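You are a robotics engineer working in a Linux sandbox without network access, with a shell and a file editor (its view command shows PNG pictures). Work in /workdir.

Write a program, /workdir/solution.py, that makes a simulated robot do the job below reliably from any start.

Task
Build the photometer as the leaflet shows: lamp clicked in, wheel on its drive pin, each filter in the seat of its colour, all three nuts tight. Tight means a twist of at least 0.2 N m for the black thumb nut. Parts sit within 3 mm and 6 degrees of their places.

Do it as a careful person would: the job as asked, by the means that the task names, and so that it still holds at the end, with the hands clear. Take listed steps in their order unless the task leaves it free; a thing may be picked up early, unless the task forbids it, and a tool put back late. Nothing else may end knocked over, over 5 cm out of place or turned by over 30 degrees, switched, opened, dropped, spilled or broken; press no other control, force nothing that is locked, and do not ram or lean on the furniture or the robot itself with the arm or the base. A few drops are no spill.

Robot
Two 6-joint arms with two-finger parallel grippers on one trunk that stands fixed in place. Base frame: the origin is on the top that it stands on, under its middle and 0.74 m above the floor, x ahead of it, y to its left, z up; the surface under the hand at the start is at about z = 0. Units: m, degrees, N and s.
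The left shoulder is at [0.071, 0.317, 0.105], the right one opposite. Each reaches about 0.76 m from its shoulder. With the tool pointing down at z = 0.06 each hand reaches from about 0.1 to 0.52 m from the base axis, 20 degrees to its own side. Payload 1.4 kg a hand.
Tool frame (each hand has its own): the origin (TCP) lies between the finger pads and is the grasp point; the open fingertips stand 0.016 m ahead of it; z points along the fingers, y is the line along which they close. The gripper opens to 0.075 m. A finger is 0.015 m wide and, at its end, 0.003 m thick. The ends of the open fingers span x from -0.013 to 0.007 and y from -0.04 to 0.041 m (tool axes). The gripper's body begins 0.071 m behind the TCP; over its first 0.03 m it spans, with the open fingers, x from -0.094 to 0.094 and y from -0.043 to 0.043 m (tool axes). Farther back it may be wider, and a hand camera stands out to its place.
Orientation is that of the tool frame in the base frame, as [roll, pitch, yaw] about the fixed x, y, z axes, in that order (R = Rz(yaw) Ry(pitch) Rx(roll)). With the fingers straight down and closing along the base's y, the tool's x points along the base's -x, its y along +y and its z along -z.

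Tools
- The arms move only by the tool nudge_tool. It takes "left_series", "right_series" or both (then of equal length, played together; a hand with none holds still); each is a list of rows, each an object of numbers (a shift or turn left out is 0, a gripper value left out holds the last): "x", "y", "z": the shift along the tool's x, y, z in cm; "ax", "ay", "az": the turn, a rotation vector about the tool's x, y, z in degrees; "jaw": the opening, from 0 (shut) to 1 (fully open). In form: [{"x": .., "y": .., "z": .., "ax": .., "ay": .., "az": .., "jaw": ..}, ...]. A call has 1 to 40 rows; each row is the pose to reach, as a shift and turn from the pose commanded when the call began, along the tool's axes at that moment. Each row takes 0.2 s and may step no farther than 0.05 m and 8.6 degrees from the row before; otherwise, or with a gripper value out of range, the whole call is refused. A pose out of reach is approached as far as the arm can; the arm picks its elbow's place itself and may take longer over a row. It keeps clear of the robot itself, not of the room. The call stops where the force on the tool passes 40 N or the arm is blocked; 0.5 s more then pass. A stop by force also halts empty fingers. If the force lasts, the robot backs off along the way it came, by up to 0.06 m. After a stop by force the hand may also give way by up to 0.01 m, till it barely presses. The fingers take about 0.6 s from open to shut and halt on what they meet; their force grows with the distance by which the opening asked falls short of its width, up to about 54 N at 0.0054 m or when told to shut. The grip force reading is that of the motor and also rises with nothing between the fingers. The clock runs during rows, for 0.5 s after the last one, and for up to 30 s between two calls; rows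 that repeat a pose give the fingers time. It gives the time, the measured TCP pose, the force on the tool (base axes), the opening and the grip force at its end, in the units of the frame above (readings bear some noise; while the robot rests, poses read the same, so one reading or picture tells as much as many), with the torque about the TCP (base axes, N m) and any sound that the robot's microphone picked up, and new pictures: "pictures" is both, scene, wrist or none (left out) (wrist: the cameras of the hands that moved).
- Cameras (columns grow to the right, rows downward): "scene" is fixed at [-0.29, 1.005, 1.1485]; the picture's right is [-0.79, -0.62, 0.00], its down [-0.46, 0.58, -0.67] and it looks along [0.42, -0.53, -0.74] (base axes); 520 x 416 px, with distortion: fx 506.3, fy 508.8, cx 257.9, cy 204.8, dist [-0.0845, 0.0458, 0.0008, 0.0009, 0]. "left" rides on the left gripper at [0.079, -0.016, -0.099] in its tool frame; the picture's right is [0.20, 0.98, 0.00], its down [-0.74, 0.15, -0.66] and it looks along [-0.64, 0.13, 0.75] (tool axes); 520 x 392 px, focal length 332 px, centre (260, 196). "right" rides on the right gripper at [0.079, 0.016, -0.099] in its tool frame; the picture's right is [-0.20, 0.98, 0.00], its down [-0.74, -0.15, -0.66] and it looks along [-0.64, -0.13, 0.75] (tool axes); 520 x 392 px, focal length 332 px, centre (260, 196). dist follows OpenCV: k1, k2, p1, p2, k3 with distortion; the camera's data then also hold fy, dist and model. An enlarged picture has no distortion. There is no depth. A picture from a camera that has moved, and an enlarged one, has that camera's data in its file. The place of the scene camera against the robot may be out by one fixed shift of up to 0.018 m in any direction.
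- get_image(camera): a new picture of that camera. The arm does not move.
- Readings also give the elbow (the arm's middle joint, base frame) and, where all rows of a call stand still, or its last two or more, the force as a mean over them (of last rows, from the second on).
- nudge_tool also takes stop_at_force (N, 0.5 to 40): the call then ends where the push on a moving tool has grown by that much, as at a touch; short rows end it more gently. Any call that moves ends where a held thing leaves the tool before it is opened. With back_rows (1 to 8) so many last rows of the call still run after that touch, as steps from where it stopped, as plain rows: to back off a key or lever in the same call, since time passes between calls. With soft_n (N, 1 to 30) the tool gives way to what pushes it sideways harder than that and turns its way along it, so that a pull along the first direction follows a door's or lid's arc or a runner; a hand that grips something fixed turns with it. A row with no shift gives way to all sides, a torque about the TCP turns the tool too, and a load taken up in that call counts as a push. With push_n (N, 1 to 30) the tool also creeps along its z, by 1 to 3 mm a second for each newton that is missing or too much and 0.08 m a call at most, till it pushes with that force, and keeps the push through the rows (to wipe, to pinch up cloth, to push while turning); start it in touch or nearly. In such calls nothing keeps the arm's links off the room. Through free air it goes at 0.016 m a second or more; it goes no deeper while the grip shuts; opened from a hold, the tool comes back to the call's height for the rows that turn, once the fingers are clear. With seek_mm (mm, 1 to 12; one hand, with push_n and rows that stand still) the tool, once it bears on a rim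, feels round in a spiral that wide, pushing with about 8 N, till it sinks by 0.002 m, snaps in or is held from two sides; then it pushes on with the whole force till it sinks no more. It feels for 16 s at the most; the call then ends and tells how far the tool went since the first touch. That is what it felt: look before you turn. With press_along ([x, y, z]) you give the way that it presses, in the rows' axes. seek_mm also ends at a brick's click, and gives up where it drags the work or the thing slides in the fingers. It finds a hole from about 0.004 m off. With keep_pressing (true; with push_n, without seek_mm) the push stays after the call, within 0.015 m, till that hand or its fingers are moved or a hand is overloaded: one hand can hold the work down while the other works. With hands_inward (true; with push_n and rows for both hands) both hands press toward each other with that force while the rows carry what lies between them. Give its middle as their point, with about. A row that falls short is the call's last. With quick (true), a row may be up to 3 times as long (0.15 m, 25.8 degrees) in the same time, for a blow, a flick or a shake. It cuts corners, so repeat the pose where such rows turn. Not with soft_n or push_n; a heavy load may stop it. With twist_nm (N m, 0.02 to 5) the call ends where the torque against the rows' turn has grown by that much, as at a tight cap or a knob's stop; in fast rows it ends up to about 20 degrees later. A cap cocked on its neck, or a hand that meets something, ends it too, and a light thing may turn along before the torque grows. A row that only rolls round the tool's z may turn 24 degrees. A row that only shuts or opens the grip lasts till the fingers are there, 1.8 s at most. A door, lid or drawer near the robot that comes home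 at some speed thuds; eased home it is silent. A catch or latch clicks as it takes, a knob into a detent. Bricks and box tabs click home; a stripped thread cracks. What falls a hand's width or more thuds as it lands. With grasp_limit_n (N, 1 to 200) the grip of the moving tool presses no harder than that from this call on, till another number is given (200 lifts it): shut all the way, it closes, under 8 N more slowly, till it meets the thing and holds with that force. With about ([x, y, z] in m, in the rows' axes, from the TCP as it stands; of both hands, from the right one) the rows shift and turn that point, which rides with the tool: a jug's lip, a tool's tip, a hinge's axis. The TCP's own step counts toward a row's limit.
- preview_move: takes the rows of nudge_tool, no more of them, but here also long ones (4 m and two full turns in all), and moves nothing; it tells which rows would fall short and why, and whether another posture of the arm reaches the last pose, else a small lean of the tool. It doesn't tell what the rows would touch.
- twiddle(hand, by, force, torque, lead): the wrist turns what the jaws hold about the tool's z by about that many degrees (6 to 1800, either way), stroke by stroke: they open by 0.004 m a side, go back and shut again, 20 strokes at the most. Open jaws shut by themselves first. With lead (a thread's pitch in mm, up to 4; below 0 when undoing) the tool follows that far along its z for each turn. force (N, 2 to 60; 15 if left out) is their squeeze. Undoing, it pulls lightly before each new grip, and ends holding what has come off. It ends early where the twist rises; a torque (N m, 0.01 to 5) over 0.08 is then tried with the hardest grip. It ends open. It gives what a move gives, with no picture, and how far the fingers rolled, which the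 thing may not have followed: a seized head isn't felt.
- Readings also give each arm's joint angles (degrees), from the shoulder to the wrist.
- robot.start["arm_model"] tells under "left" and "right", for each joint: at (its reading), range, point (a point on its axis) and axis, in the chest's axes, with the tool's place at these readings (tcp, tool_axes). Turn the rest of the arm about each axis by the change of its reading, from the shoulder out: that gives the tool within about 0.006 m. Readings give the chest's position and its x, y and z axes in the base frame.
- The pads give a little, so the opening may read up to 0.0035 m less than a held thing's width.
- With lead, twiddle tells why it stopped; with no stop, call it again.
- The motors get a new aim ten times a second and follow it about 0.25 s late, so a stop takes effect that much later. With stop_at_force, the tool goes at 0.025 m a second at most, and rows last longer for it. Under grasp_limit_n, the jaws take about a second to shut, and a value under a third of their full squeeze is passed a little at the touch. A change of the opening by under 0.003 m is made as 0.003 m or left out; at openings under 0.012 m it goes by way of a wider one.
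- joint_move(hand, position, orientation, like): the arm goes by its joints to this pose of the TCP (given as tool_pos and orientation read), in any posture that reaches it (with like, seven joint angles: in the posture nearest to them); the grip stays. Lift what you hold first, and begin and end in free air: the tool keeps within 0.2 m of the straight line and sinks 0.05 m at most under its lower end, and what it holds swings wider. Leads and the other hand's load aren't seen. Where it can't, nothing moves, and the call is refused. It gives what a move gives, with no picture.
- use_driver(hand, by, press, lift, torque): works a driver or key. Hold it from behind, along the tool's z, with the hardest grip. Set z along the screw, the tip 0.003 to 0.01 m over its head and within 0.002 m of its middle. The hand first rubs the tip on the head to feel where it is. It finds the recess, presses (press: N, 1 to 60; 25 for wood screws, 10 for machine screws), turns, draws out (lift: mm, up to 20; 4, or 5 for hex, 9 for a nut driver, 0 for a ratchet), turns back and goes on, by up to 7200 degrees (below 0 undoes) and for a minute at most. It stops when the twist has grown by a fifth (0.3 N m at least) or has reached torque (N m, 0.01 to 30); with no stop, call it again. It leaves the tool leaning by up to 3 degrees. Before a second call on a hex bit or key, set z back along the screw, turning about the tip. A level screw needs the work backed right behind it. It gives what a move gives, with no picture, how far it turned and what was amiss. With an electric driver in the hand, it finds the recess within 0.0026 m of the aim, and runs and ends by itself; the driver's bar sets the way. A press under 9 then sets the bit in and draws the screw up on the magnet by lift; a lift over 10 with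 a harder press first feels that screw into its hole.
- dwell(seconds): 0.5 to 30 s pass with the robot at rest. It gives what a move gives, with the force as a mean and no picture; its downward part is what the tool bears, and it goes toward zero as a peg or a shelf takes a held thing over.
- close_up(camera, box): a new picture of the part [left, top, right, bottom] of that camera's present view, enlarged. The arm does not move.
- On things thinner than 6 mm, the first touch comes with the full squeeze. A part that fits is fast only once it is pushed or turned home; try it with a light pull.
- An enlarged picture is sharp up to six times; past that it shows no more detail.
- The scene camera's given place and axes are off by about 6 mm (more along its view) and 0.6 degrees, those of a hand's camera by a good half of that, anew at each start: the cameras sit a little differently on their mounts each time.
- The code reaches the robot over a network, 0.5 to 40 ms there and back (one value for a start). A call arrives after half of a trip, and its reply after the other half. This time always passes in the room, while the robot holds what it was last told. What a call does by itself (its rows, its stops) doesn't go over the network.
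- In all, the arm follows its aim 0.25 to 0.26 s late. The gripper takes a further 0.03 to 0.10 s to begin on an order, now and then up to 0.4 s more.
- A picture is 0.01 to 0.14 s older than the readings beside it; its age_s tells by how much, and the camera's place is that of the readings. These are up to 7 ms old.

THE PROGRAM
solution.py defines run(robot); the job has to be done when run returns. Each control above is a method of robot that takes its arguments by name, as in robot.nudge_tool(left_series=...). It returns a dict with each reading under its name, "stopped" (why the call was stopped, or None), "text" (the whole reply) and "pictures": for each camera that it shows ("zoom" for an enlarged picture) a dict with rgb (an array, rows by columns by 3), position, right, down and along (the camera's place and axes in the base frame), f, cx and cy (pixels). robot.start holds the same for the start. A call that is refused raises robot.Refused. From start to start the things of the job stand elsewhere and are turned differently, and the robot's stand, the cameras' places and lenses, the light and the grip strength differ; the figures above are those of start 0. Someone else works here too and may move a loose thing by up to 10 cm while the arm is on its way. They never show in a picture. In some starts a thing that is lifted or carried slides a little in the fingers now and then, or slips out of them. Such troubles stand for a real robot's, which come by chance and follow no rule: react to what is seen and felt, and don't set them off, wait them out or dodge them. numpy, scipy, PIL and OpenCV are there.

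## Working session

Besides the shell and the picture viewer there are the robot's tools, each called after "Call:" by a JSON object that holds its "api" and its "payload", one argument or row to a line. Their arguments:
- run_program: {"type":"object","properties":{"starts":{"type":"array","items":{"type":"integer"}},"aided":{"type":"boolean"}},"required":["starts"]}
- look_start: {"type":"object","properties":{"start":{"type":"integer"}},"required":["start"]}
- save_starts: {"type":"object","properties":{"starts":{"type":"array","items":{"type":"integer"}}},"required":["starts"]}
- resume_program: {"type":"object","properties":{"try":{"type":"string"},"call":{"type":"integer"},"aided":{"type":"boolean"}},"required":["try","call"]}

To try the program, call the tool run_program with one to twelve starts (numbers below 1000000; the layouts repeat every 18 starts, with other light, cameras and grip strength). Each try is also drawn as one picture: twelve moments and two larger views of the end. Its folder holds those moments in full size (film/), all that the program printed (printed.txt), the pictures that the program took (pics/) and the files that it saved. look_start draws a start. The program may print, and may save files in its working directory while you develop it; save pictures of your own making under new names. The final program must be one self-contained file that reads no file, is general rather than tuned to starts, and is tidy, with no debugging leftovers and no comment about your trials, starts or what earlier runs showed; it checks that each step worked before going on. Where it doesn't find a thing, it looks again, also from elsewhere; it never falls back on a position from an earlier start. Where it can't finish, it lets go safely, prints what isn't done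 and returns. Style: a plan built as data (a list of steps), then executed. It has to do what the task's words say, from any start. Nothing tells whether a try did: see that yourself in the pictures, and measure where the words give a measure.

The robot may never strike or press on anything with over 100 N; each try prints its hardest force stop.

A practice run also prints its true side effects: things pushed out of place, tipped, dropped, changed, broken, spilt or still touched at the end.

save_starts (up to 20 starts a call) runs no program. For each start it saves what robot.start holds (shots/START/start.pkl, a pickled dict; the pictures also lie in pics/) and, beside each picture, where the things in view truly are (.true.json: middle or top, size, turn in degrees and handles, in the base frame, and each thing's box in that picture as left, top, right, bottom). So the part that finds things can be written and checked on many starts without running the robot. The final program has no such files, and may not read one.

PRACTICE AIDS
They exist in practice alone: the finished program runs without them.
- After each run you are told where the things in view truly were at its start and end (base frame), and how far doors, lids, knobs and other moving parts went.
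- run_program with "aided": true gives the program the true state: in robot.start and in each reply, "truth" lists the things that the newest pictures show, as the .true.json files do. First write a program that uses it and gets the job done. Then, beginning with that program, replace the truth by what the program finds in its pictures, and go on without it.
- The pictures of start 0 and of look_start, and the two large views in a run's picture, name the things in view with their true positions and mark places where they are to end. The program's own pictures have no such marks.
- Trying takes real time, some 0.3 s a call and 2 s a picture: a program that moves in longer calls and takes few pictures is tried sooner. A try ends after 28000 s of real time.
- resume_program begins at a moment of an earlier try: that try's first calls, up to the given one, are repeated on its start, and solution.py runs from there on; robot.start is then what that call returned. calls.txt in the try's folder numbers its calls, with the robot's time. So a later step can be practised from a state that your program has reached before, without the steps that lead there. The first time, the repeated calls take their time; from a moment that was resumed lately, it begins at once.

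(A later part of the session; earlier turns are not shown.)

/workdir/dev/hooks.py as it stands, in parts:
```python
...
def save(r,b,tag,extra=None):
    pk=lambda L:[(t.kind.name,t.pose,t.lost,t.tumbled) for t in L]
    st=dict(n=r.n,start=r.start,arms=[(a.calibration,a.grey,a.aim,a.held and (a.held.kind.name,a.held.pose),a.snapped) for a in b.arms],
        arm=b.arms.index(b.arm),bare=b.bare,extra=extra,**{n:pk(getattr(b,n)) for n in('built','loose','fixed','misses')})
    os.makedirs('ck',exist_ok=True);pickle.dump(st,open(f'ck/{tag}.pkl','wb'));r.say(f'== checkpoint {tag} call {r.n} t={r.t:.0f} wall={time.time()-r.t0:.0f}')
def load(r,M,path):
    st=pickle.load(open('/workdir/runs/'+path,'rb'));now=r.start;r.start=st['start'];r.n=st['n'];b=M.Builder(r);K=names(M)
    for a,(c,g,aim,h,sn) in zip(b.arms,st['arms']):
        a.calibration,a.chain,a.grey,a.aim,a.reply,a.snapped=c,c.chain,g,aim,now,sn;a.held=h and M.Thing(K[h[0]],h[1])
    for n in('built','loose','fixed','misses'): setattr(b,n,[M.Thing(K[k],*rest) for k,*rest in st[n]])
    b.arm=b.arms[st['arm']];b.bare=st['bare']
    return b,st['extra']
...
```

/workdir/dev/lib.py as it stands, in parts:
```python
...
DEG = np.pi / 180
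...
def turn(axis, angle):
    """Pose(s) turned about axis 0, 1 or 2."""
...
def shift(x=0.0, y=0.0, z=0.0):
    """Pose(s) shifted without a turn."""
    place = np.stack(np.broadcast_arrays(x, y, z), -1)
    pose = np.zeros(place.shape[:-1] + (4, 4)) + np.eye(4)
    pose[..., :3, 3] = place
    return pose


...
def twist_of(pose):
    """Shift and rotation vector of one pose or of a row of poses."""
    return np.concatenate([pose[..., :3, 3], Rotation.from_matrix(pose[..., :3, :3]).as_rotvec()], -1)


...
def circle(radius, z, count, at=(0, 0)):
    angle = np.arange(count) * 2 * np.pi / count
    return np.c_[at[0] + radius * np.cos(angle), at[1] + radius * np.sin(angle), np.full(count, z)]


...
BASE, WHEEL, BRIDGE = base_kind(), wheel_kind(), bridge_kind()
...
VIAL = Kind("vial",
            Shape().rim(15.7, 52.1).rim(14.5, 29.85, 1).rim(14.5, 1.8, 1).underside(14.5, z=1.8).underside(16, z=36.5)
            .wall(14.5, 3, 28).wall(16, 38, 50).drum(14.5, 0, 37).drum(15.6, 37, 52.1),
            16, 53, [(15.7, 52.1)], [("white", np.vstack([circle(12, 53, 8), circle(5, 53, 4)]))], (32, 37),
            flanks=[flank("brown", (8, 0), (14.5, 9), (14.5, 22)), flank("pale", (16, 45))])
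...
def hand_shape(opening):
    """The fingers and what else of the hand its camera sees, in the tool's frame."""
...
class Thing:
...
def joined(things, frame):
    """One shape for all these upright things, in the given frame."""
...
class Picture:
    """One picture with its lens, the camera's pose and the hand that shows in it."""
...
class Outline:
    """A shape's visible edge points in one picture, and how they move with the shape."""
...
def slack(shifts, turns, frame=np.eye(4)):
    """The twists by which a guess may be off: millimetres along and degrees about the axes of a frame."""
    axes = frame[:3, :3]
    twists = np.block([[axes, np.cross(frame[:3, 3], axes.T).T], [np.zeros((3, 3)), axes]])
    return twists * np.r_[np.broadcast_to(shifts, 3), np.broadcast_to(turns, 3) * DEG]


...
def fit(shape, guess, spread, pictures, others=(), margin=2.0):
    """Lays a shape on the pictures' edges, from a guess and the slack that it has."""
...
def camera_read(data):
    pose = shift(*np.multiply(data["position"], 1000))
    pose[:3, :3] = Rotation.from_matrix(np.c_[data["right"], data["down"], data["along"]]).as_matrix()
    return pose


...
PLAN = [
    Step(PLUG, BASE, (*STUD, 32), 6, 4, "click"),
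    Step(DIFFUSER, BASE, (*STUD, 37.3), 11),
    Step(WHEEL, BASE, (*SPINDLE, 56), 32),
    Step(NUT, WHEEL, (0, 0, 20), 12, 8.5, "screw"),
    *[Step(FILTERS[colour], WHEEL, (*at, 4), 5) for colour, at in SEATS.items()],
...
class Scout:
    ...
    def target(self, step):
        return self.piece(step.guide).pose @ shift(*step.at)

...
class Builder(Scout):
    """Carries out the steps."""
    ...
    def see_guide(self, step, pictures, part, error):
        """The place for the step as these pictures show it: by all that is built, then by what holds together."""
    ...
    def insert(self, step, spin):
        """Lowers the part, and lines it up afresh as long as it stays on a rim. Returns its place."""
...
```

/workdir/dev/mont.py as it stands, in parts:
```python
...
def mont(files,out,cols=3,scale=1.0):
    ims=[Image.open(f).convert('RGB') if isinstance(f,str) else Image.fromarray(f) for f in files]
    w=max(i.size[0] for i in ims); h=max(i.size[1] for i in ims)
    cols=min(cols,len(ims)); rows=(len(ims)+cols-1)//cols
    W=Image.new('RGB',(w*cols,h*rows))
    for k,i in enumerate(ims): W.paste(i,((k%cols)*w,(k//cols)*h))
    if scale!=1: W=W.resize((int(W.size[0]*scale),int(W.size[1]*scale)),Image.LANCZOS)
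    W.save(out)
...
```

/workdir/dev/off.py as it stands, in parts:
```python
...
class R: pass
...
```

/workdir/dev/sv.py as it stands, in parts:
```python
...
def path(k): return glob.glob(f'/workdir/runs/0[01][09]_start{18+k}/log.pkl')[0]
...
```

Call:
{"api": "run_program", "payload": {
  "starts": [85,86,87,88,89,94]
}}

```text
start 85: the program ran to its end; ended at 1972 s after 1252 calls; force stops 0; side effects: none; picture: runs/036_start85/film.png
truly, at the start (base frame, m): white lamp diffuser middle [0.206, 0.059, 0.011], turned -66.0 degrees; filter wheel middle [0.475, 0.738, 0.01], turned 97.0 degrees; red colour filter middle [0.323, 0.569, 0.012], turned -86.0 degrees; orange colour filter middle [0.268, 0.616, 0.012], turned -86.0 degrees; yellow colour filter middle [0.317, 0.669, 0.012], turned -86.0 degrees; green colour filter middle [0.274, 0.516, 0.012], turned -86.0 degrees; teal colour filter middle [0.265, 0.666, 0.012], turned -86.0 degrees; blue colour filter middle [0.326, 0.519, 0.012], turned -86.0 degrees; purple colour filter middle [0.271, 0.566, 0.012], turned -86.0 degrees; white colour filter middle [0.32, 0.619, 0.012], turned -86.0 degrees; spacer tube middle [0.227, 0.013, 0.028], turned -66.0 degrees; spacer tube middle [0.247, -0.032, 0.028], turned -66.0 degrees; blue vial bridge middle [0.49, 0.183, 0.012], turned -177.0 degrees; brown standard vial middle [0.516, -0.139, 0.027], turned 115.0 degrees; black sensor hood middle [0.124, 0.456, 0.031], turned 146.0 degrees; brass lamp plug middle [0.138, 0.083, 0.012], turned -66.0 degrees
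truly, at the end (base frame, m): filter wheel middle [0.335, 0.33, 0.066], turned -89.0 degrees; red colour filter middle [0.336, 0.282, 0.068], turned 72.0 degrees; orange colour filter middle [0.369, 0.297, 0.068], turned -110.0 degrees; yellow colour filter middle [0.383, 0.331, 0.068], turned -99.0 degrees; green colour filter middle [0.367, 0.365, 0.068], turned -89.0 degrees; teal colour filter middle [0.333, 0.377, 0.068], turned -110.0 degrees; blue colour filter middle [0.3, 0.363, 0.068], turned -80.0 degrees; purple colour filter middle [0.286, 0.329, 0.068], turned -51.0 degrees; white colour filter middle [0.301, 0.295, 0.068], turned -59.0 degrees; spacer tube middle [0.269, 0.283, 0.056], turned 26.0 degrees; spacer tube middle [0.401, 0.282, 0.056], turned -27.0 degrees; blue vial bridge middle [0.334, 0.282, 0.092], turned 90.0 degrees; black sensor hood middle [0.335, 0.282, 0.119], turned 44.0 degrees; black thumb nut middle [0.269, 0.282, 0.096], turned 9.0 degrees; black thumb nut middle [0.335, 0.33, 0.084], turned 34.0 degrees; black thumb nut middle [0.401, 0.282, 0.096], turned -15.0 degrees
Trying again: the purple filter is not where it was.
Trying again: the thumb nut does not go in.
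Trying again: the thumb nut slipped out.
Trying again: the vial is not where it was.
Trying again: a move fell short.
Trying again: the vial does not go in.
Trying again: the vial is not in its place.
Trying again: the vial is not in its place.
The photometer is built.

start 86: the program ran to its end; ended at 1343 s after 867 calls; force stops 0; side effects: none; picture: runs/036_start86/film.png
truly, at the start (base frame, m): white lamp diffuser middle [0.299, -0.348, 0.011], turned -86.0 degrees; filter wheel middle [0.445, 0.105, 0.01], turned 81.0 degrees; red colour filter middle [0.303, 0.126, 0.012], turned -88.0 degrees; orange colour filter middle [0.249, 0.174, 0.012], turned -88.0 degrees; green colour filter middle [0.253, 0.074, 0.012], turned -88.0 degrees; teal colour filter middle [0.247, 0.224, 0.012], turned -88.0 degrees; blue colour filter middle [0.305, 0.076, 0.012], turned -88.0 degrees; purple colour filter middle [0.251, 0.124, 0.012], turned -88.0 degrees; white colour filter middle [0.301, 0.176, 0.012], turned -88.0 degrees; spacer tube middle [0.302, -0.398, 0.028], turned -86.0 degrees; spacer tube middle [0.306, -0.448, 0.028], turned -86.0 degrees; blue vial bridge middle [0.094, -0.123, 0.012], turned 16.0 degrees; brown standard vial middle [0.498, -0.5, 0.027], turned 132.0 degrees; black sensor hood middle [0.189, 0.32, 0.031], turned -136.0 degrees; brass lamp plug middle [0.244, -0.302, 0.012], turned -86.0 degrees; black thumb nut middle [0.247, -0.352, 0.012], turned -86.0 degrees
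truly, at the end (base frame, m): filter wheel middle [0.335, -0.071, 0.066], turned -94.0 degrees; orange colour filter middle [0.367, -0.106, 0.068], turned -162.0 degrees; yellow colour filter middle [0.383, -0.074, 0.068], turned -72.0 degrees; green colour filter middle [0.371, -0.039, 0.068], turned 129.0 degrees; teal colour filter middle [0.339, -0.023, 0.068], turned -92.0 degrees; blue colour filter middle [0.304, -0.035, 0.068], turned 48.0 degrees; purple colour filter middle [0.288, -0.068, 0.068], turned -121.0 degrees; white colour filter middle [0.299, -0.102, 0.068], turned -122.0 degrees; spacer tube middle [0.401, -0.118, 0.056], turned 92.0 degrees; spacer tube middle [0.27, -0.118, 0.056], turned -27.0 degrees; blue vial bridge middle [0.336, -0.117, 0.092], turned -90.0 degrees; black sensor hood middle [0.336, -0.118, 0.119], turned -126.0 degrees; black thumb nut middle [0.335, -0.07, 0.084], turned -118.0 degrees; black thumb nut middle [0.269, -0.118, 0.096], turned -38.0 degrees; black thumb nut middle [0.401, -0.118, 0.096], turned -6.0 degrees; steel parts tray middle [0.275, -0.375, 0.006], turned -86.0 degrees
Trying again: the fingers do not get round the hood.
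Trying again: a move fell short.
The photometer is built.

start 87: the program ran to its end; ended at 1376 s after 863 calls; force stops 0; side effects: none; picture: runs/036_start87/film.png
truly, at the start (base frame, m): white lamp diffuser middle [0.324, -0.262, 0.011], turned -81.0 degrees; filter wheel middle [0.517, 0.367, 0.01], turned -78.0 degrees; red colour filter middle [0.319, 0.262, 0.012], turned -91.0 degrees; orange colour filter middle [0.268, 0.313, 0.012], turned -91.0 degrees; yellow colour filter middle [0.321, 0.362, 0.012], turned -91.0 degrees; green colour filter middle [0.265, 0.213, 0.012], turned -91.0 degrees; teal colour filter middle [0.269, 0.363, 0.012], turned -91.0 degrees; blue colour filter middle [0.317, 0.212, 0.012], turned -91.0 degrees; purple colour filter middle [0.267, 0.263, 0.012], turned -91.0 degrees; white colour filter middle [0.32, 0.312, 0.012], turned -91.0 degrees; spacer tube middle [0.332, -0.311, 0.028], turned -81.0 degrees; spacer tube middle [0.34, -0.361, 0.028], turned -81.0 degrees; blue vial bridge middle [0.484, -0.319, 0.012], turned 32.0 degrees; brown standard vial middle [0.183, -0.247, 0.027], turned -12.0 degrees; brass lamp plug middle [0.264, -0.221, 0.012], turned -81.0 degrees; black thumb nut middle [0.272, -0.27, 0.012], turned -81.0 degrees
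truly, at the end (base frame, m): filter wheel middle [0.335, 0.03, 0.066], turned -94.0 degrees; orange colour filter middle [0.366, -0.006, 0.068], turned 175.0 degrees; yellow colour filter middle [0.382, 0.026, 0.068], turned -64.0 degrees; green colour filter middle [0.37, 0.061, 0.068], turned 115.0 degrees; teal colour filter middle [0.337, 0.078, 0.068], turned -135.0 degrees; blue colour filter middle [0.303, 0.066, 0.068], turned 45.0 degrees; spacer tube middle [0.401, -0.017, 0.056], turned 90.0 degrees; blue vial bridge middle [0.336, -0.017, 0.092], turned 90.0 degrees; black sensor hood middle [0.336, -0.016, 0.119], turned 28.0 degrees; black thumb nut middle [0.335, 0.03, 0.084], turned -139.0 degrees; black thumb nut middle [0.401, -0.018, 0.096], turned -151.0 degrees; steel parts tray middle [0.302, -0.291, 0.006], turned -81.0 degrees; steel parts tray middle [0.293, 0.287, 0.006], turned -91.0 degrees
The photometer is built.

start 88: the program ran to its end; ended at 1229 s after 811 calls; force stops 0; side effects: none; picture: runs/036_start88/film.png
truly, at the start (base frame, m): white lamp diffuser middle [0.278, -0.026, 0.011], turned -86.0 degrees; filter wheel middle [0.431, 0.447, 0.01], turned 78.0 degrees; red colour filter middle [0.223, 0.424, 0.012], turned -94.0 degrees; orange colour filter middle [0.174, 0.477, 0.012], turned -94.0 degrees; yellow colour filter middle [0.23, 0.524, 0.012], turned -94.0 degrees; green colour filter middle [0.168, 0.378, 0.012], turned -94.0 degrees; teal colour filter middle [0.178, 0.527, 0.012], turned -94.0 degrees; blue colour filter middle [0.22, 0.374, 0.012], turned -94.0 degrees; purple colour filter middle [0.171, 0.428, 0.012], turned -94.0 degrees; white colour filter middle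 [0.226, 0.474, 0.012], turned -94.0 degrees; spacer tube middle [0.281, -0.076, 0.028], turned -86.0 degrees; spacer tube middle [0.284, -0.126, 0.028], turned -86.0 degrees; brown standard vial middle [0.112, 0.02, 0.027], turned -168.0 degrees; black sensor hood middle [0.498, 0.247, 0.031], turned -3.0 degrees; brass lamp plug middle [0.223, 0.02, 0.012], turned -86.0 degrees; black thumb nut middle [0.226, -0.029, 0.012], turned -86.0 degrees
truly, at the end (base frame, m): filter wheel middle [0.335, 0.23, 0.066], turned -92.0 degrees; yellow colour filter middle [0.383, 0.228, 0.068], turned -106.0 degrees; green colour filter middle [0.37, 0.262, 0.068], turned 74.0 degrees; teal colour filter middle [0.336, 0.278, 0.068], turned -167.0 degrees; spacer tube middle [0.269, 0.182, 0.056], turned -53.0 degrees; blue vial bridge middle [0.336, 0.182, 0.092], turned -91.0 degrees; black sensor hood middle [0.335, 0.183, 0.119], turned -15.0 degrees; black thumb nut middle [0.336, 0.23, 0.084], turned 18.0 degrees; black thumb nut middle [0.402, 0.182, 0.096], turned -38.0 degrees; steel parts tray middle [0.199, 0.451, 0.006], turned -94.0 degrees; photometer base middle [0.336, 0.2, 0.05], turned -90.0 degrees
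The photometer is built.

start 89: the program ran to its end; ended at 1281 s after 843 calls; force stops 0; side effects: none; picture: runs/036_start89/film.png
truly, at the start (base frame, m): white lamp diffuser middle [0.311, -0.064, 0.011], turned -90.0 degrees; filter wheel middle [0.403, 0.46, 0.01], turned -26.0 degrees; red colour filter middle [0.256, 0.449, 0.012], turned -86.0 degrees; orange colour filter middle [0.201, 0.495, 0.012], turned -86.0 degrees; yellow colour filter middle [0.249, 0.549, 0.012], turned -86.0 degrees; green colour filter middle [0.208, 0.396, 0.012], turned -86.0 degrees; teal colour filter middle [0.197, 0.545, 0.012], turned -86.0 degrees; blue colour filter middle [0.259, 0.399, 0.012], turned -86.0 degrees; purple colour filter middle [0.204, 0.445, 0.012], turned -86.0 degrees; white colour filter middle [0.252, 0.499, 0.012], turned -86.0 degrees; spacer tube middle [0.311, -0.114, 0.028], turned -90.0 degrees; spacer tube middle [0.311, -0.164, 0.028], turned -90.0 degrees; blue vial bridge middle [0.109, 0.031, 0.012], turned 170.0 degrees; brown standard vial middle [0.466, 0.078, 0.027], turned -112.0 degrees; black sensor hood middle [0.317, 0.682, 0.031], turned -129.0 degrees; brass lamp plug middle [0.259, -0.014, 0.012], turned -90.0 degrees
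truly, at the end (base frame, m): white lamp diffuser middle [0.336, 0.183, 0.044], turned 117.0 degrees; filter wheel middle [0.335, 0.23, 0.066], turned -91.0 degrees; orange colour filter middle [0.368, 0.196, 0.068], turned 163.0 degrees; yellow colour filter middle [0.382, 0.23, 0.068], turned -96.0 degrees; green colour filter middle [0.369, 0.263, 0.068], turned 84.0 degrees; teal colour filter middle [0.335, 0.278, 0.068], turned -157.0 degrees; blue colour filter middle [0.302, 0.265, 0.068], turned -76.0 degrees; purple colour filter middle [0.287, 0.231, 0.068], turned -57.0 degrees; spacer tube middle [0.401, 0.182, 0.056], turned -30.0 degrees; spacer tube middle [0.27, 0.183, 0.056], turned -71.0 degrees; blue vial bridge middle [0.336, 0.182, 0.092], turned -91.0 degrees; black sensor hood middle [0.335, 0.182, 0.119], turned 151.0 degrees; black thumb nut middle [0.335, 0.23, 0.084], turned 10.0 degrees; black thumb nut middle [0.401, 0.182, 0.096], turned -41.0 degrees; black thumb nut middle [0.269, 0.182, 0.096], turned -70.0 degrees; steel parts tray middle [0.228, 0.472, 0.006], turned -86.0 degrees
The photometer is built.

start 94: the program ran to its end; ended at 1391 s after 875 calls; force stops 0; side effects: none; picture: runs/036_start94/film.png
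truly, at the start (base frame, m): white lamp diffuser middle [0.319, -0.253, 0.011], turned -86.0 degrees; filter wheel middle [0.46, 0.253, 0.01], turned -46.0 degrees; red colour filter middle [0.296, 0.24, 0.012], turned -90.0 degrees; orange colour filter middle [0.244, 0.29, 0.012], turned -90.0 degrees; yellow colour filter middle [0.296, 0.34, 0.012], turned -90.0 degrees; green colour filter middle [0.244, 0.19, 0.012], turned -90.0 degrees; teal colour filter middle [0.244, 0.34, 0.012], turned -90.0 degrees; blue colour filter middle [0.296, 0.19, 0.012], turned -90.0 degrees; purple colour filter middle [0.244, 0.24, 0.012], turned -90.0 degrees; white colour filter middle [0.296, 0.29, 0.012], turned -90.0 degrees; spacer tube middle [0.323, -0.303, 0.028], turned -86.0 degrees; spacer tube middle [0.326, -0.353, 0.028], turned -86.0 degrees; blue vial bridge middle [0.591, -0.277, 0.012], turned -49.0 degrees; brown standard vial middle [0.473, -0.198, 0.027], turned 120.0 degrees; black sensor hood middle [0.216, 0.435, 0.031], turned -23.0 degrees; brass lamp plug middle [0.264, -0.207, 0.012], turned -86.0 degrees
truly, at the end (base frame, m): filter wheel middle [0.336, 0.03, 0.066], turned -90.0 degrees; orange colour filter middle [0.369, -0.004, 0.068], turned 30.0 degrees; yellow colour filter middle [0.383, 0.03, 0.068], turned -90.0 degrees; spacer tube middle [0.401, -0.018, 0.056], turned 93.0 degrees; spacer tube middle [0.269, -0.017, 0.056], turned -35.0 degrees; blue vial bridge middle [0.335, -0.017, 0.092], turned 89.0 degrees; black sensor hood middle [0.335, -0.018, 0.119], turned -74.0 degrees; black thumb nut middle [0.401, -0.018, 0.096], turned 5.0 degrees; steel parts tray middle [0.295, -0.28, 0.006], turned -86.0 degrees; steel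 parts tray middle [0.27, 0.265, 0.006], turned -90.0 degrees
Trying again: the wheel is not where it was.
The photometer is built.
```

View /workdir/runs/036_start85/film.png

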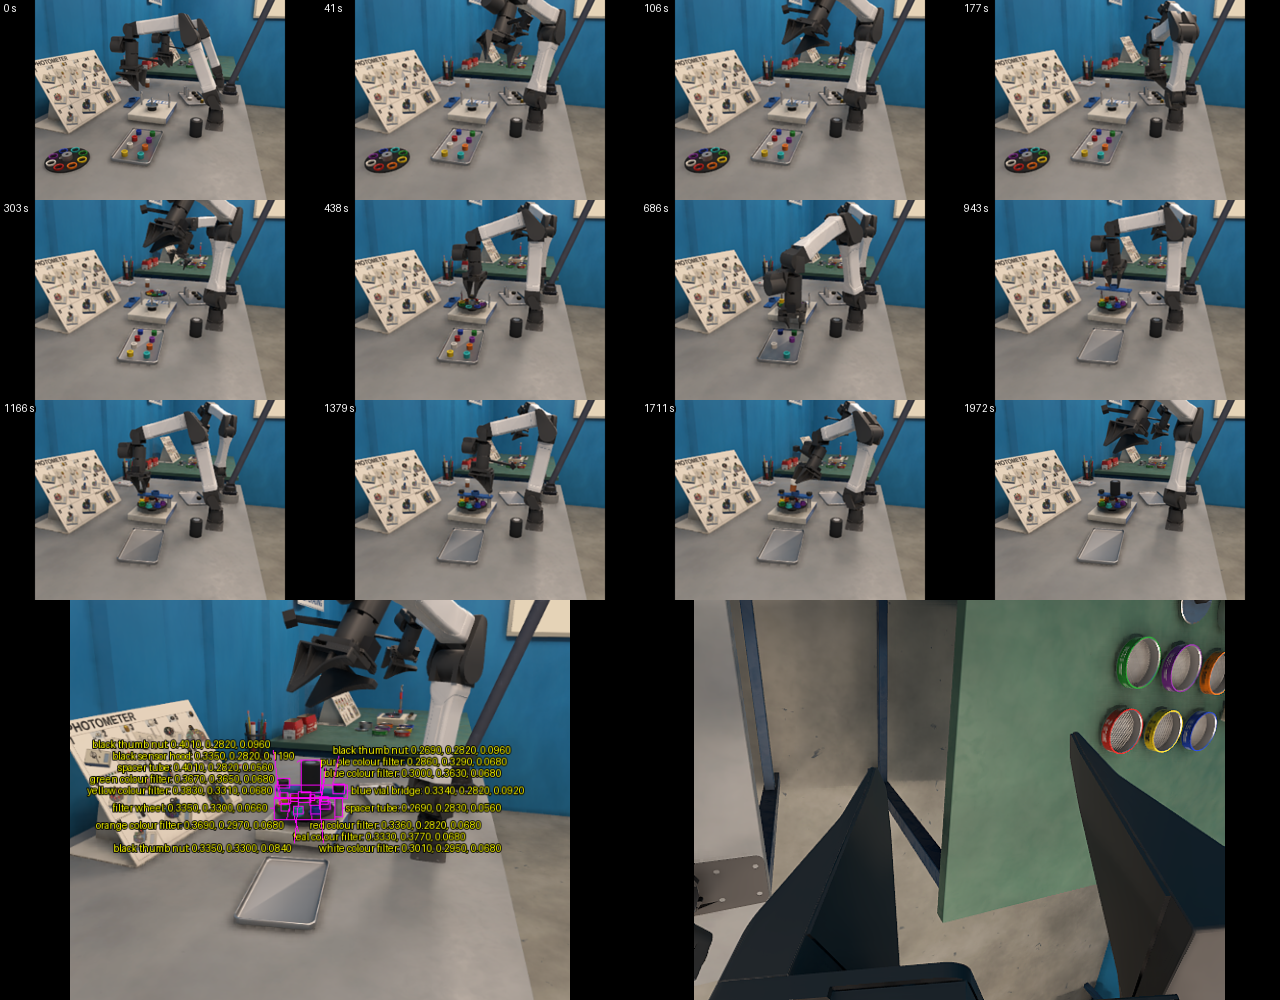

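```bash
cd /workdir/runs/036_start85; ls; ls pics | wc -l; ls pics | tail -5; head -c 600 calls.txt; echo; tail -3 calls.txt | cut -c1-300; cat printed.txt | head -20
```

```text
calls.txt
film
film.png
pics
printed.txt
solution.py
924
990_left.png
991_zoom.json
991_zoom.png
999_left.json
999_left.png
1 1.9 s nudge_tool
2 3.9 s nudge_tool
3 8.8 s nudge_tool
4 13.7 s nudge_tool
5 14.8 s dwell
6 14.8 s get_image
7 16.5 s nudge_tool
8 17.5 s dwell
9 17.6 s get_image
10 19.3 s nudge_tool
11 20.3 s dwell
12 20.3 s get_image
13 22.1 s nudge_tool
14 23.1 s dwell
15 23.1 s get_image
16 30.0 s nudge_tool
17 31.1 s dwell
18 31.1 s get_image
19 33.0 s nudge_tool
20 34.0 s dwell
21 35.1 s dwell
22 35.1 s get_image
23 37.0 s nudge_tool
24 38.0 s dwell
25 39.1 s dwell
26 39.1 s get_image
27 41.0 s nudge_tool
28 42.0 s dwell
29 42.1 s get_image
30 44.0 s nudge_tool
31 45.0 s dwell
32 45.0 s get_image
33 5
1250 1966.6 s get_image
1251 1966.6 s close_up
1252 1972.5 s nudge_tool
Trying again: the purple filter is not where it was.
Trying again: the thumb nut does not go in.
Trying again: the thumb nut slipped out.
Trying again: the vial is not where it was.
Trying again: a move fell short.
Trying again: the vial does not go in.
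Trying again: the vial is not in its place.
Trying again: the vial is not in its place.
The photometer is built.
```

```bash
cd /workdir/runs/036_start85; cat /workdir/dev/mont.py; ls pics/*.png | sed 's/pics\///' | sort -n | awk -F_ '$1>1020' | tr '\n' ' '
```

```text
import sys
from PIL import Image
def mont(files,out,cols=3,scale=1.0):
    ims=[Image.open(f).convert('RGB') if isinstance(f,str) else Image.fromarray(f) for f in files]
    w=max(i.size[0] for i in ims); h=max(i.size[1] for i in ims)
    cols=min(cols,len(ims)); rows=(len(ims)+cols-1)//cols
    W=Image.new('RGB',(w*cols,h*rows))
    for k,i in enumerate(ims): W.paste(i,((k%cols)*w,(k//cols)*h))
    if scale!=1: W=W.resize((int(W.size[0]*scale),int(W.size[1]*scale)),Image.LANCZOS)
    W.save(out)
if __name__=='__main__': mont(sys.argv[3:],sys.argv[1],int(sys.argv[2]))
1021_zoom.png 1028_left.png 1029_zoom.png 1032_left.png 1034_zoom.png 1037_left.png 1038_zoom.png 1042_left.png 1043_zoom.png 1046_zoom.png 1050_left.png 1051_zoom.png 1052_left.png 1053_zoom.png 1061_left.png 1062_zoom.png 1074_left.png 1075_zoom.png 1080_right.png 1084_right.png 1087_right.png 1092_left.png 1093_zoom.png 1096_zoom.png 1104_left.png 1105_zoom.png 1107_left.png 1108_zoom.png 1112_left.png 1113_zoom.png 1115_left.png 1116_zoom.png 1118_left.png 1119_zoom.png 1123_left.png 1124_zoom.png 1126_left.png 1127_zoom.png 1129_left.png 1130_zoom.png 1134_left.png 1135_zoom.png 1139_left.png 1140_zoom.png 1142_left.png 1143_zoom.png 1145_left.png 1146_zoom.png 1150_left.png 1151_zoom.png 1154_left.png 1155_zoom.png 1157_left.png 1158_zoom.png 1160_left.png 1161_zoom.png 1165_left.png 1166_zoom.png 1169_left.png 1170_zoom.png 1182_left.png 1183_zoom.png 1186_left.png 1187_zoom.png 1191_left.png 1192_zoom.png 1195_left.png 1196_zoom.png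 1199_zoom.png 1205_left.png 1206_zoom.png 1208_left.png 1209_zoom.png 1213_left.png 1214_zoom.png 1219_left.png 1220_zoom.png 1223_left.png 1224_zoom.png 1227_left.png 1228_zoom.png 1231_left.png 1232_zoom.png 1235_left.png 1236_zoom.png 1239_zoom.png 1247_left.png 1248_zoom.png 1251_left.png 1252_zoom.png 1255_left.png 1256_zoom.png 1261_left.png 1262_zoom.png 1266_left.png 1267_zoom.png 1270_zoom.png 1278_left.png 1279_zoom.png 1282_left.png 1283_zoom.png 1286_zoom.png 1292_left.png 1293_zoom.png 1295_left.png 1296_zoom.png 1302_left.png 1303_zoom.png 1305_left.png 1306_zoom.png 1311_left.png 1312_zoom.png 
```

```bash
cd /workdir/runs/036_start85/pics; cat > /workdir/dev/m2.py <<'E'
import sys,glob,os
from PIL import Image,ImageDraw
run,cols,scale=sys.argv[1],int(sys.argv[2]),float(sys.argv[3])
fs=[glob.glob(f'/workdir/runs/{run}/pics/{int(n):03d}_*.png')[0] for n in sys.argv[4:]]
w,h=int(520*scale),int(392*scale);W=Image.new('RGB',(w*cols,h*((len(fs)+cols-1)//cols)))
for k,f in enumerate(fs):
    im=Image.open(f).convert('RGB').resize((w,h),Image.LANCZOS);ImageDraw.Draw(im).text((3,3),os.path.basename(f)[:-4],fill=(255,255,0));W.paste(im,(k%cols*w,k//cols*h))
W.save('/workdir/v/a.png')
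E
python /workdir/dev/m2.py 036_start85 5 0.55 1074 1080 1084 1087 1092 1096 1105 1108 1113 1116 1119 1124 1130 1135 1146 1151 1166 1170 1183 1187 1192 1196 1199 1206 1209
```

```text
(no output)
```

View /workdir/v/a.png

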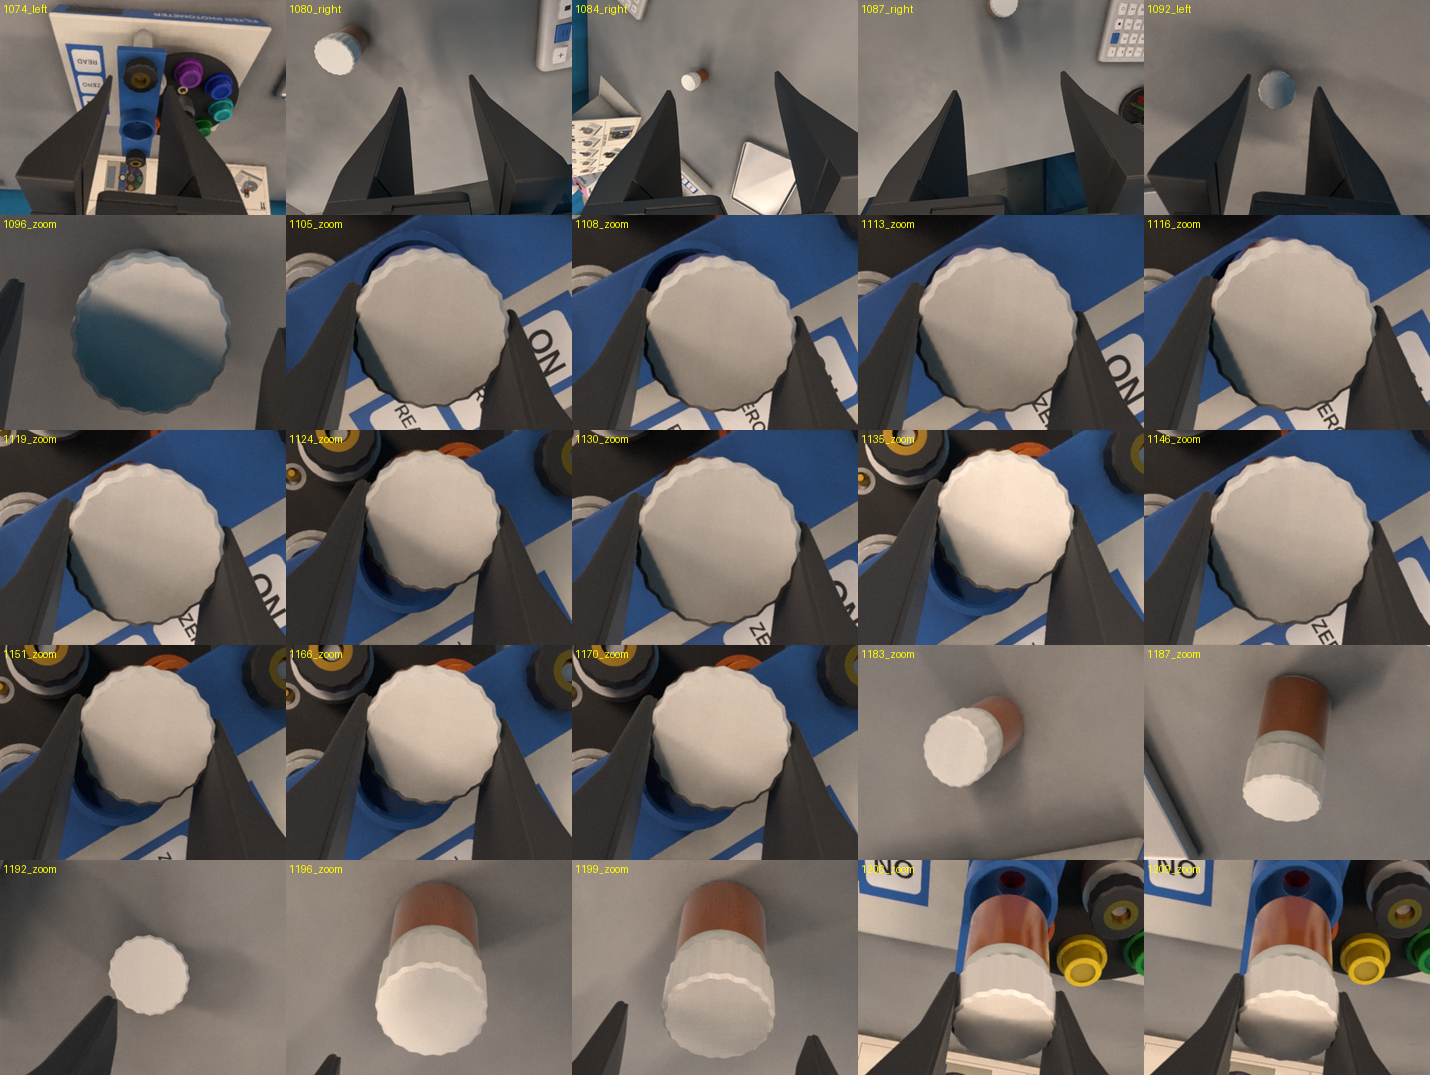

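```bash
python /workdir/dev/m2.py 036_start85 5 0.55 1214 1219 1220 1224 1228 1232 1236 1239 1248 1252 1255 1256 1262 1267 1270 1278 1279 1283 1286 1293 1296 1303 1306 1311 1312
```

```text
(no output)
```

View /workdir/v/a.png

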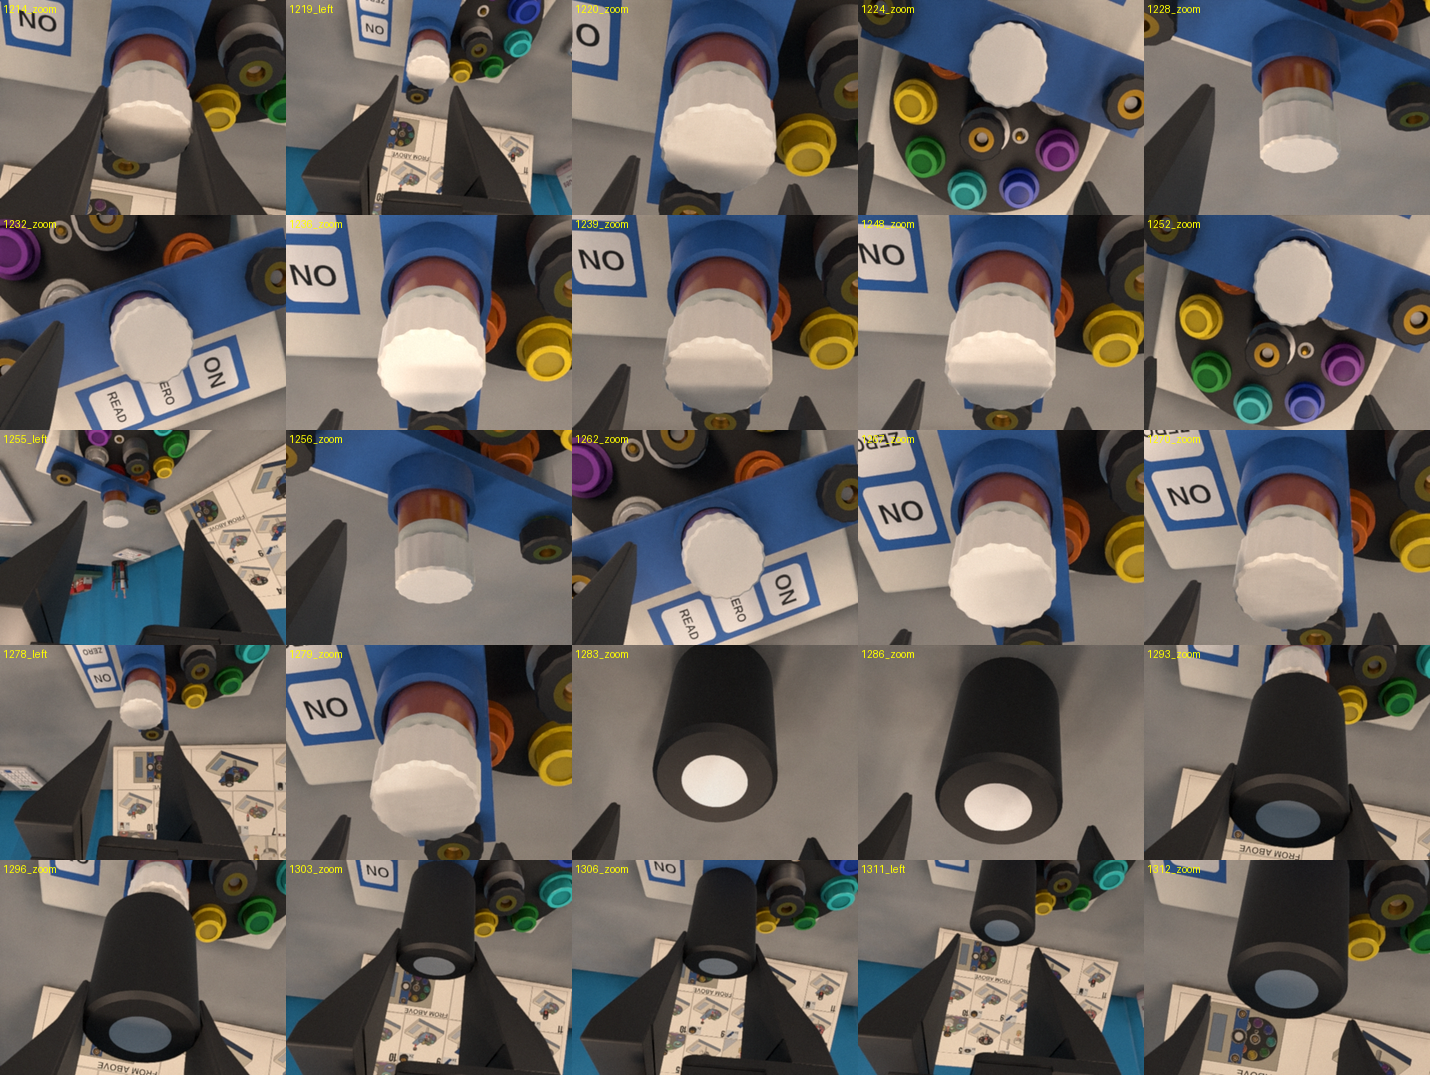

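```bash
cd /workdir/runs; cat > /workdir/dev/c1.py <<'E'
import re,glob,numpy as np,collections,sys
D=collections.defaultdict(list)
for f in sorted(glob.glob('/workdir/runs/0[23][0-9]_*/log.txt')):
    if f.split('/')[3]<'027': continue
    L=open(f).read().split('\n')
    for i,l in enumerate(L):
        m=re.match(r'\s+fit(\d+) check (.*) q([\d.-]+) n(\d+) at\[.*\] d\[(.*)\]',l)
        if m:
            d=np.array(m[5].split(),float);name=m[2] if 'filter' not in m[2] else 'filter'
            D[name].append((float(m[3]),np.hypot(*d[:2]),d[2],np.hypot(*d[3:5]),f.split('/')[3],m[1],L[i+1].startswith('!!')))
for k,v in D.items():
    A=np.array([x[:4] for x in v]);print(k,len(v),'q',np.percentile(A[:,0],[0,10,50]).round(2),'xy',np.percentile(A[:,1],[50,90,100]).round(1),'z',np.percentile(A[:,2],[0,10,50,90,100]).round(1),'tilt',np.percentile(A[:,3],[50,90,100]).round(1),[ (x[4],x[5]) for x in v if x[6]])
for x in D['vial']: print(np.round(x[:4],1),x[4:])
E
python /workdir/dev/c1.py
```

```text
lamp plug 15 q [0.87 0.9  0.94] xy [0.2 0.3 0.3] z [0.3 0.3 0.5 0.9 1. ] tilt [0.6 1.6 4.3] [('035_start81', '48')]
diffuser 14 q [0.72 0.74 0.84] xy [0.8 0.9 0.9] z [0.  0.  0.1 0.3 0.4] tilt [0.2 0.3 0.4] []
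wheel 14 q [0.82 0.83 0.86] xy [0.6 0.9 1. ] z [0.  0.1 0.4 0.5 0.5] tilt [0.1 0.3 0.3] []
thumb nut 41 q [0.61 0.75 0.81] xy [0.6 1.1 1.7] z [-0.4 -0.1  0.3  1.2  2.9] tilt [0.5 0.7 1.5] [('035_start83', '633')]
filter 112 q [0.83 0.9  0.94] xy [0.5 0.7 0.9] z [0.1 0.2 0.3 0.6 0.8] tilt [0.2 0.4 0.6] []
spacer 28 q [0.75 0.78 0.85] xy [0.7 1.3 1.6] z [-0.2  0.1  0.4  0.7  1.2] tilt [0.2 0.6 1.2] []
bridge 13 q [0.74 0.77 0.82] xy [0.6 1.3 1.5] z [-0.5 -0.4 -0.1  0.4  0.4] tilt [0.2 0.6 0.9] []
vial 13 q [0.68 0.69 0.83] xy [0.5 0.7 1. ] z [-1.3 -0.8  0.   0.6  0.9] tilt [0.7 1.1 1.6] []
hood 14 q [0.85 0.87 0.92] xy [1.3 2.1 4.1] z [-4.6 -1.  -0.2  1.4  1.5] tilt [0.7 1.3 1.3] [('027_start38', '355')]
[ 0.8  0.3 -0.7  0.9] ('027_start37', '320', False)
[ 0.9  0.5 -0.2  0.9] ('027_start38', '336', False)
[ 0.8  0.6 -0.8  0.8] ('027_start41', '363', False)
[ 0.8  0.3 -1.3  0.7] ('027_start42', '313', False)
[ 0.7  1.  -0.6  1.6] ('027_start44', '339', False)
[0.8 0.7 0.5 1.1] ('030_start36', '350', False)
[0.9 0.5 0.6 1.1] ('030_start39', '349', False)
[0.9 0.5 0.2 0.4] ('030_start43', '334', False)
[0.7 0.7 0.9 0.4] ('030_start49', '347', False)
[0.8 0.5 0.  0.4] ('030_start60', '337', False)
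[0.9 0.5 0.1 0.5] ('035_start81', '453', False)
[0.7 0.6 0.2 0.2] ('035_start83', '669', False)
[ 0.8  0.3 -0.1  0.4] ('035_start84', '411', False)
```

```bash
cd /workdir/dev; cat off.py; cat /workdir/runs/036_start85/pics/1219_left.json; cat /workdir/runs/036_start85/pics/1220_zoom.json; ls /workdir/runs/036_start85/pics | sort -n | head -8
```

```text
"""offline builder from a checkpoint"""
import sys;sys.path.insert(0,'/workdir/dev')
import lib as M,hooks,pickle,numpy as np,time
from lib import *
class R: pass
def builder(path):
    r=R();r.start=pickle.load(open('/workdir/runs/'+path,'rb'))['start'];return hooks.load(r,M,path)[0]
{"position": [0.245, 0.263, 0.2508], "right": [-0.2345, 0.972, -0.0189], "down": [0.6325, 0.1673, 0.7563], "along": [0.7383, 0.1653, -0.6539], "f": 331.6, "cx": 260.0, "cy": 196.0, "age_s": 0.094}{"position": [0.245, 0.263, 0.2508], "right": [-0.2345, 0.972, -0.0189], "down": [0.6325, 0.1673, 0.7563], "along": [0.7383, 0.1653, -0.6539], "f": 888.9, "cx": 270.7, "cy": 442.6, "age_s": 0.091}000_left.json
000_left.png
000_right.json
000_right.png
000_scene.json
000_scene.png
008_left.json
008_left.png
```

```bash
cd /workdir/dev; cat > sc.py <<'E'
"""offline re-fits on the pictures of a self-contained run"""
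import sys,glob,json;sys.path.insert(0,'/workdir/dev')
from off import *
from PIL import Image
np.set_printoptions(precision=1,suppress=True,linewidth=200)
def data(run,n):
    f=glob.glob(f'/workdir/runs/{run}/pics/{n:03d}_*.png')[0];d=json.load(open(f[:-3]+'json'));d['rgb']=np.array(Image.open(f).convert('RGB'));return d
def setup(run,side,bx,by,upto):
    st=pickle.load(open('/workdir/runs/035_start81/ck/0_0.pkl','rb'))['start'];r=R();r.start=st;b=Builder(r);b.arm=b.arms[side=='right']
    b.built=[Thing(BASE,shift(bx,by)@turn(2,-90*DEG))]
    for s in PLAN[:upto]: b.built.append(Thing(s.kind,b.target(s)))
    return b
def pics(b,run,ns,opening,fix=True):
    D=[data(run,n) for n in ns];eye=camera_read(D[0]);cam=b.arm.calibration.camera
    mk=lambda d,eye:Picture(d,eye,(hand_shape(opening),eye@inv(cam)),np.array([130,125,120.]))
    base=b.built[0].pose
    for e in (12,3):
        F=fit(joined(b.built,base),base,slack(e,e/5),[mk(D[0],eye)],margin=4);eye=base@inv(F.pose)@eye
    print(' base q',round(F.quality,2),F.count)
    return [mk(d,eye) for d in D]
def overlay(p,shape,pose,others=(),im=None):
    im=p.data['rgb'].copy() if im is None else im
    for x,y in Outline(p,shape,pose,others,1).pixels: cv2.circle(im,(int(round(x)),int(round(y))),1,(255,0,255),-1)
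    return im
E
cat > c2.py <<'E'
from sc import *
from mont import mont
run='036_start85';b=setup(run,'left',335,300,17);step=PLAN[17];ims=[]
for n in (1219,1247,1278):
    wide,close=pics(b,run,(n,n+1),40);seated=Thing(step.kind,b.target(step))
    place=b.see_guide(step,[wide,close],seated,2.5)
    laid=fit(step.kind.shape,place,slack((.7,.7,2),(1.5,1.5,2)),[close],[t.solid for t in b.built],1)
    m=twist_of(inv(place)@laid.pose);m[3:]/=DEG;print(n,place[:3,3],round(laid.quality,2),laid.count,m)
    ims+=[overlay(close,VIAL.shape,laid.pose,[t.solid for t in b.built],overlay(close,BRIDGE.shape,place@shift(z=-8),[(VIAL.shape,laid.pose)]))]
mont(ims,'/workdir/v/a.png',3)
E
python c2.py
```

```text
 base q 0.7 1270
1219 [334.8 281.9  88.4] 0.84 132 [-0.1 -0.3 -0.1 -0.4 -0.1  0. ]
 base q 0.73 1186
1247 [334.7 282.   88.2] 0.87 132 [-0.5 -0.4  0.5  0.1 -0.3 -0. ]
 base q 0.73 1099
1278 [334.4 281.9  88.1] 0.87 134 [-0.6 -0.2  0.5  0.4 -0.2 -0. ]
```

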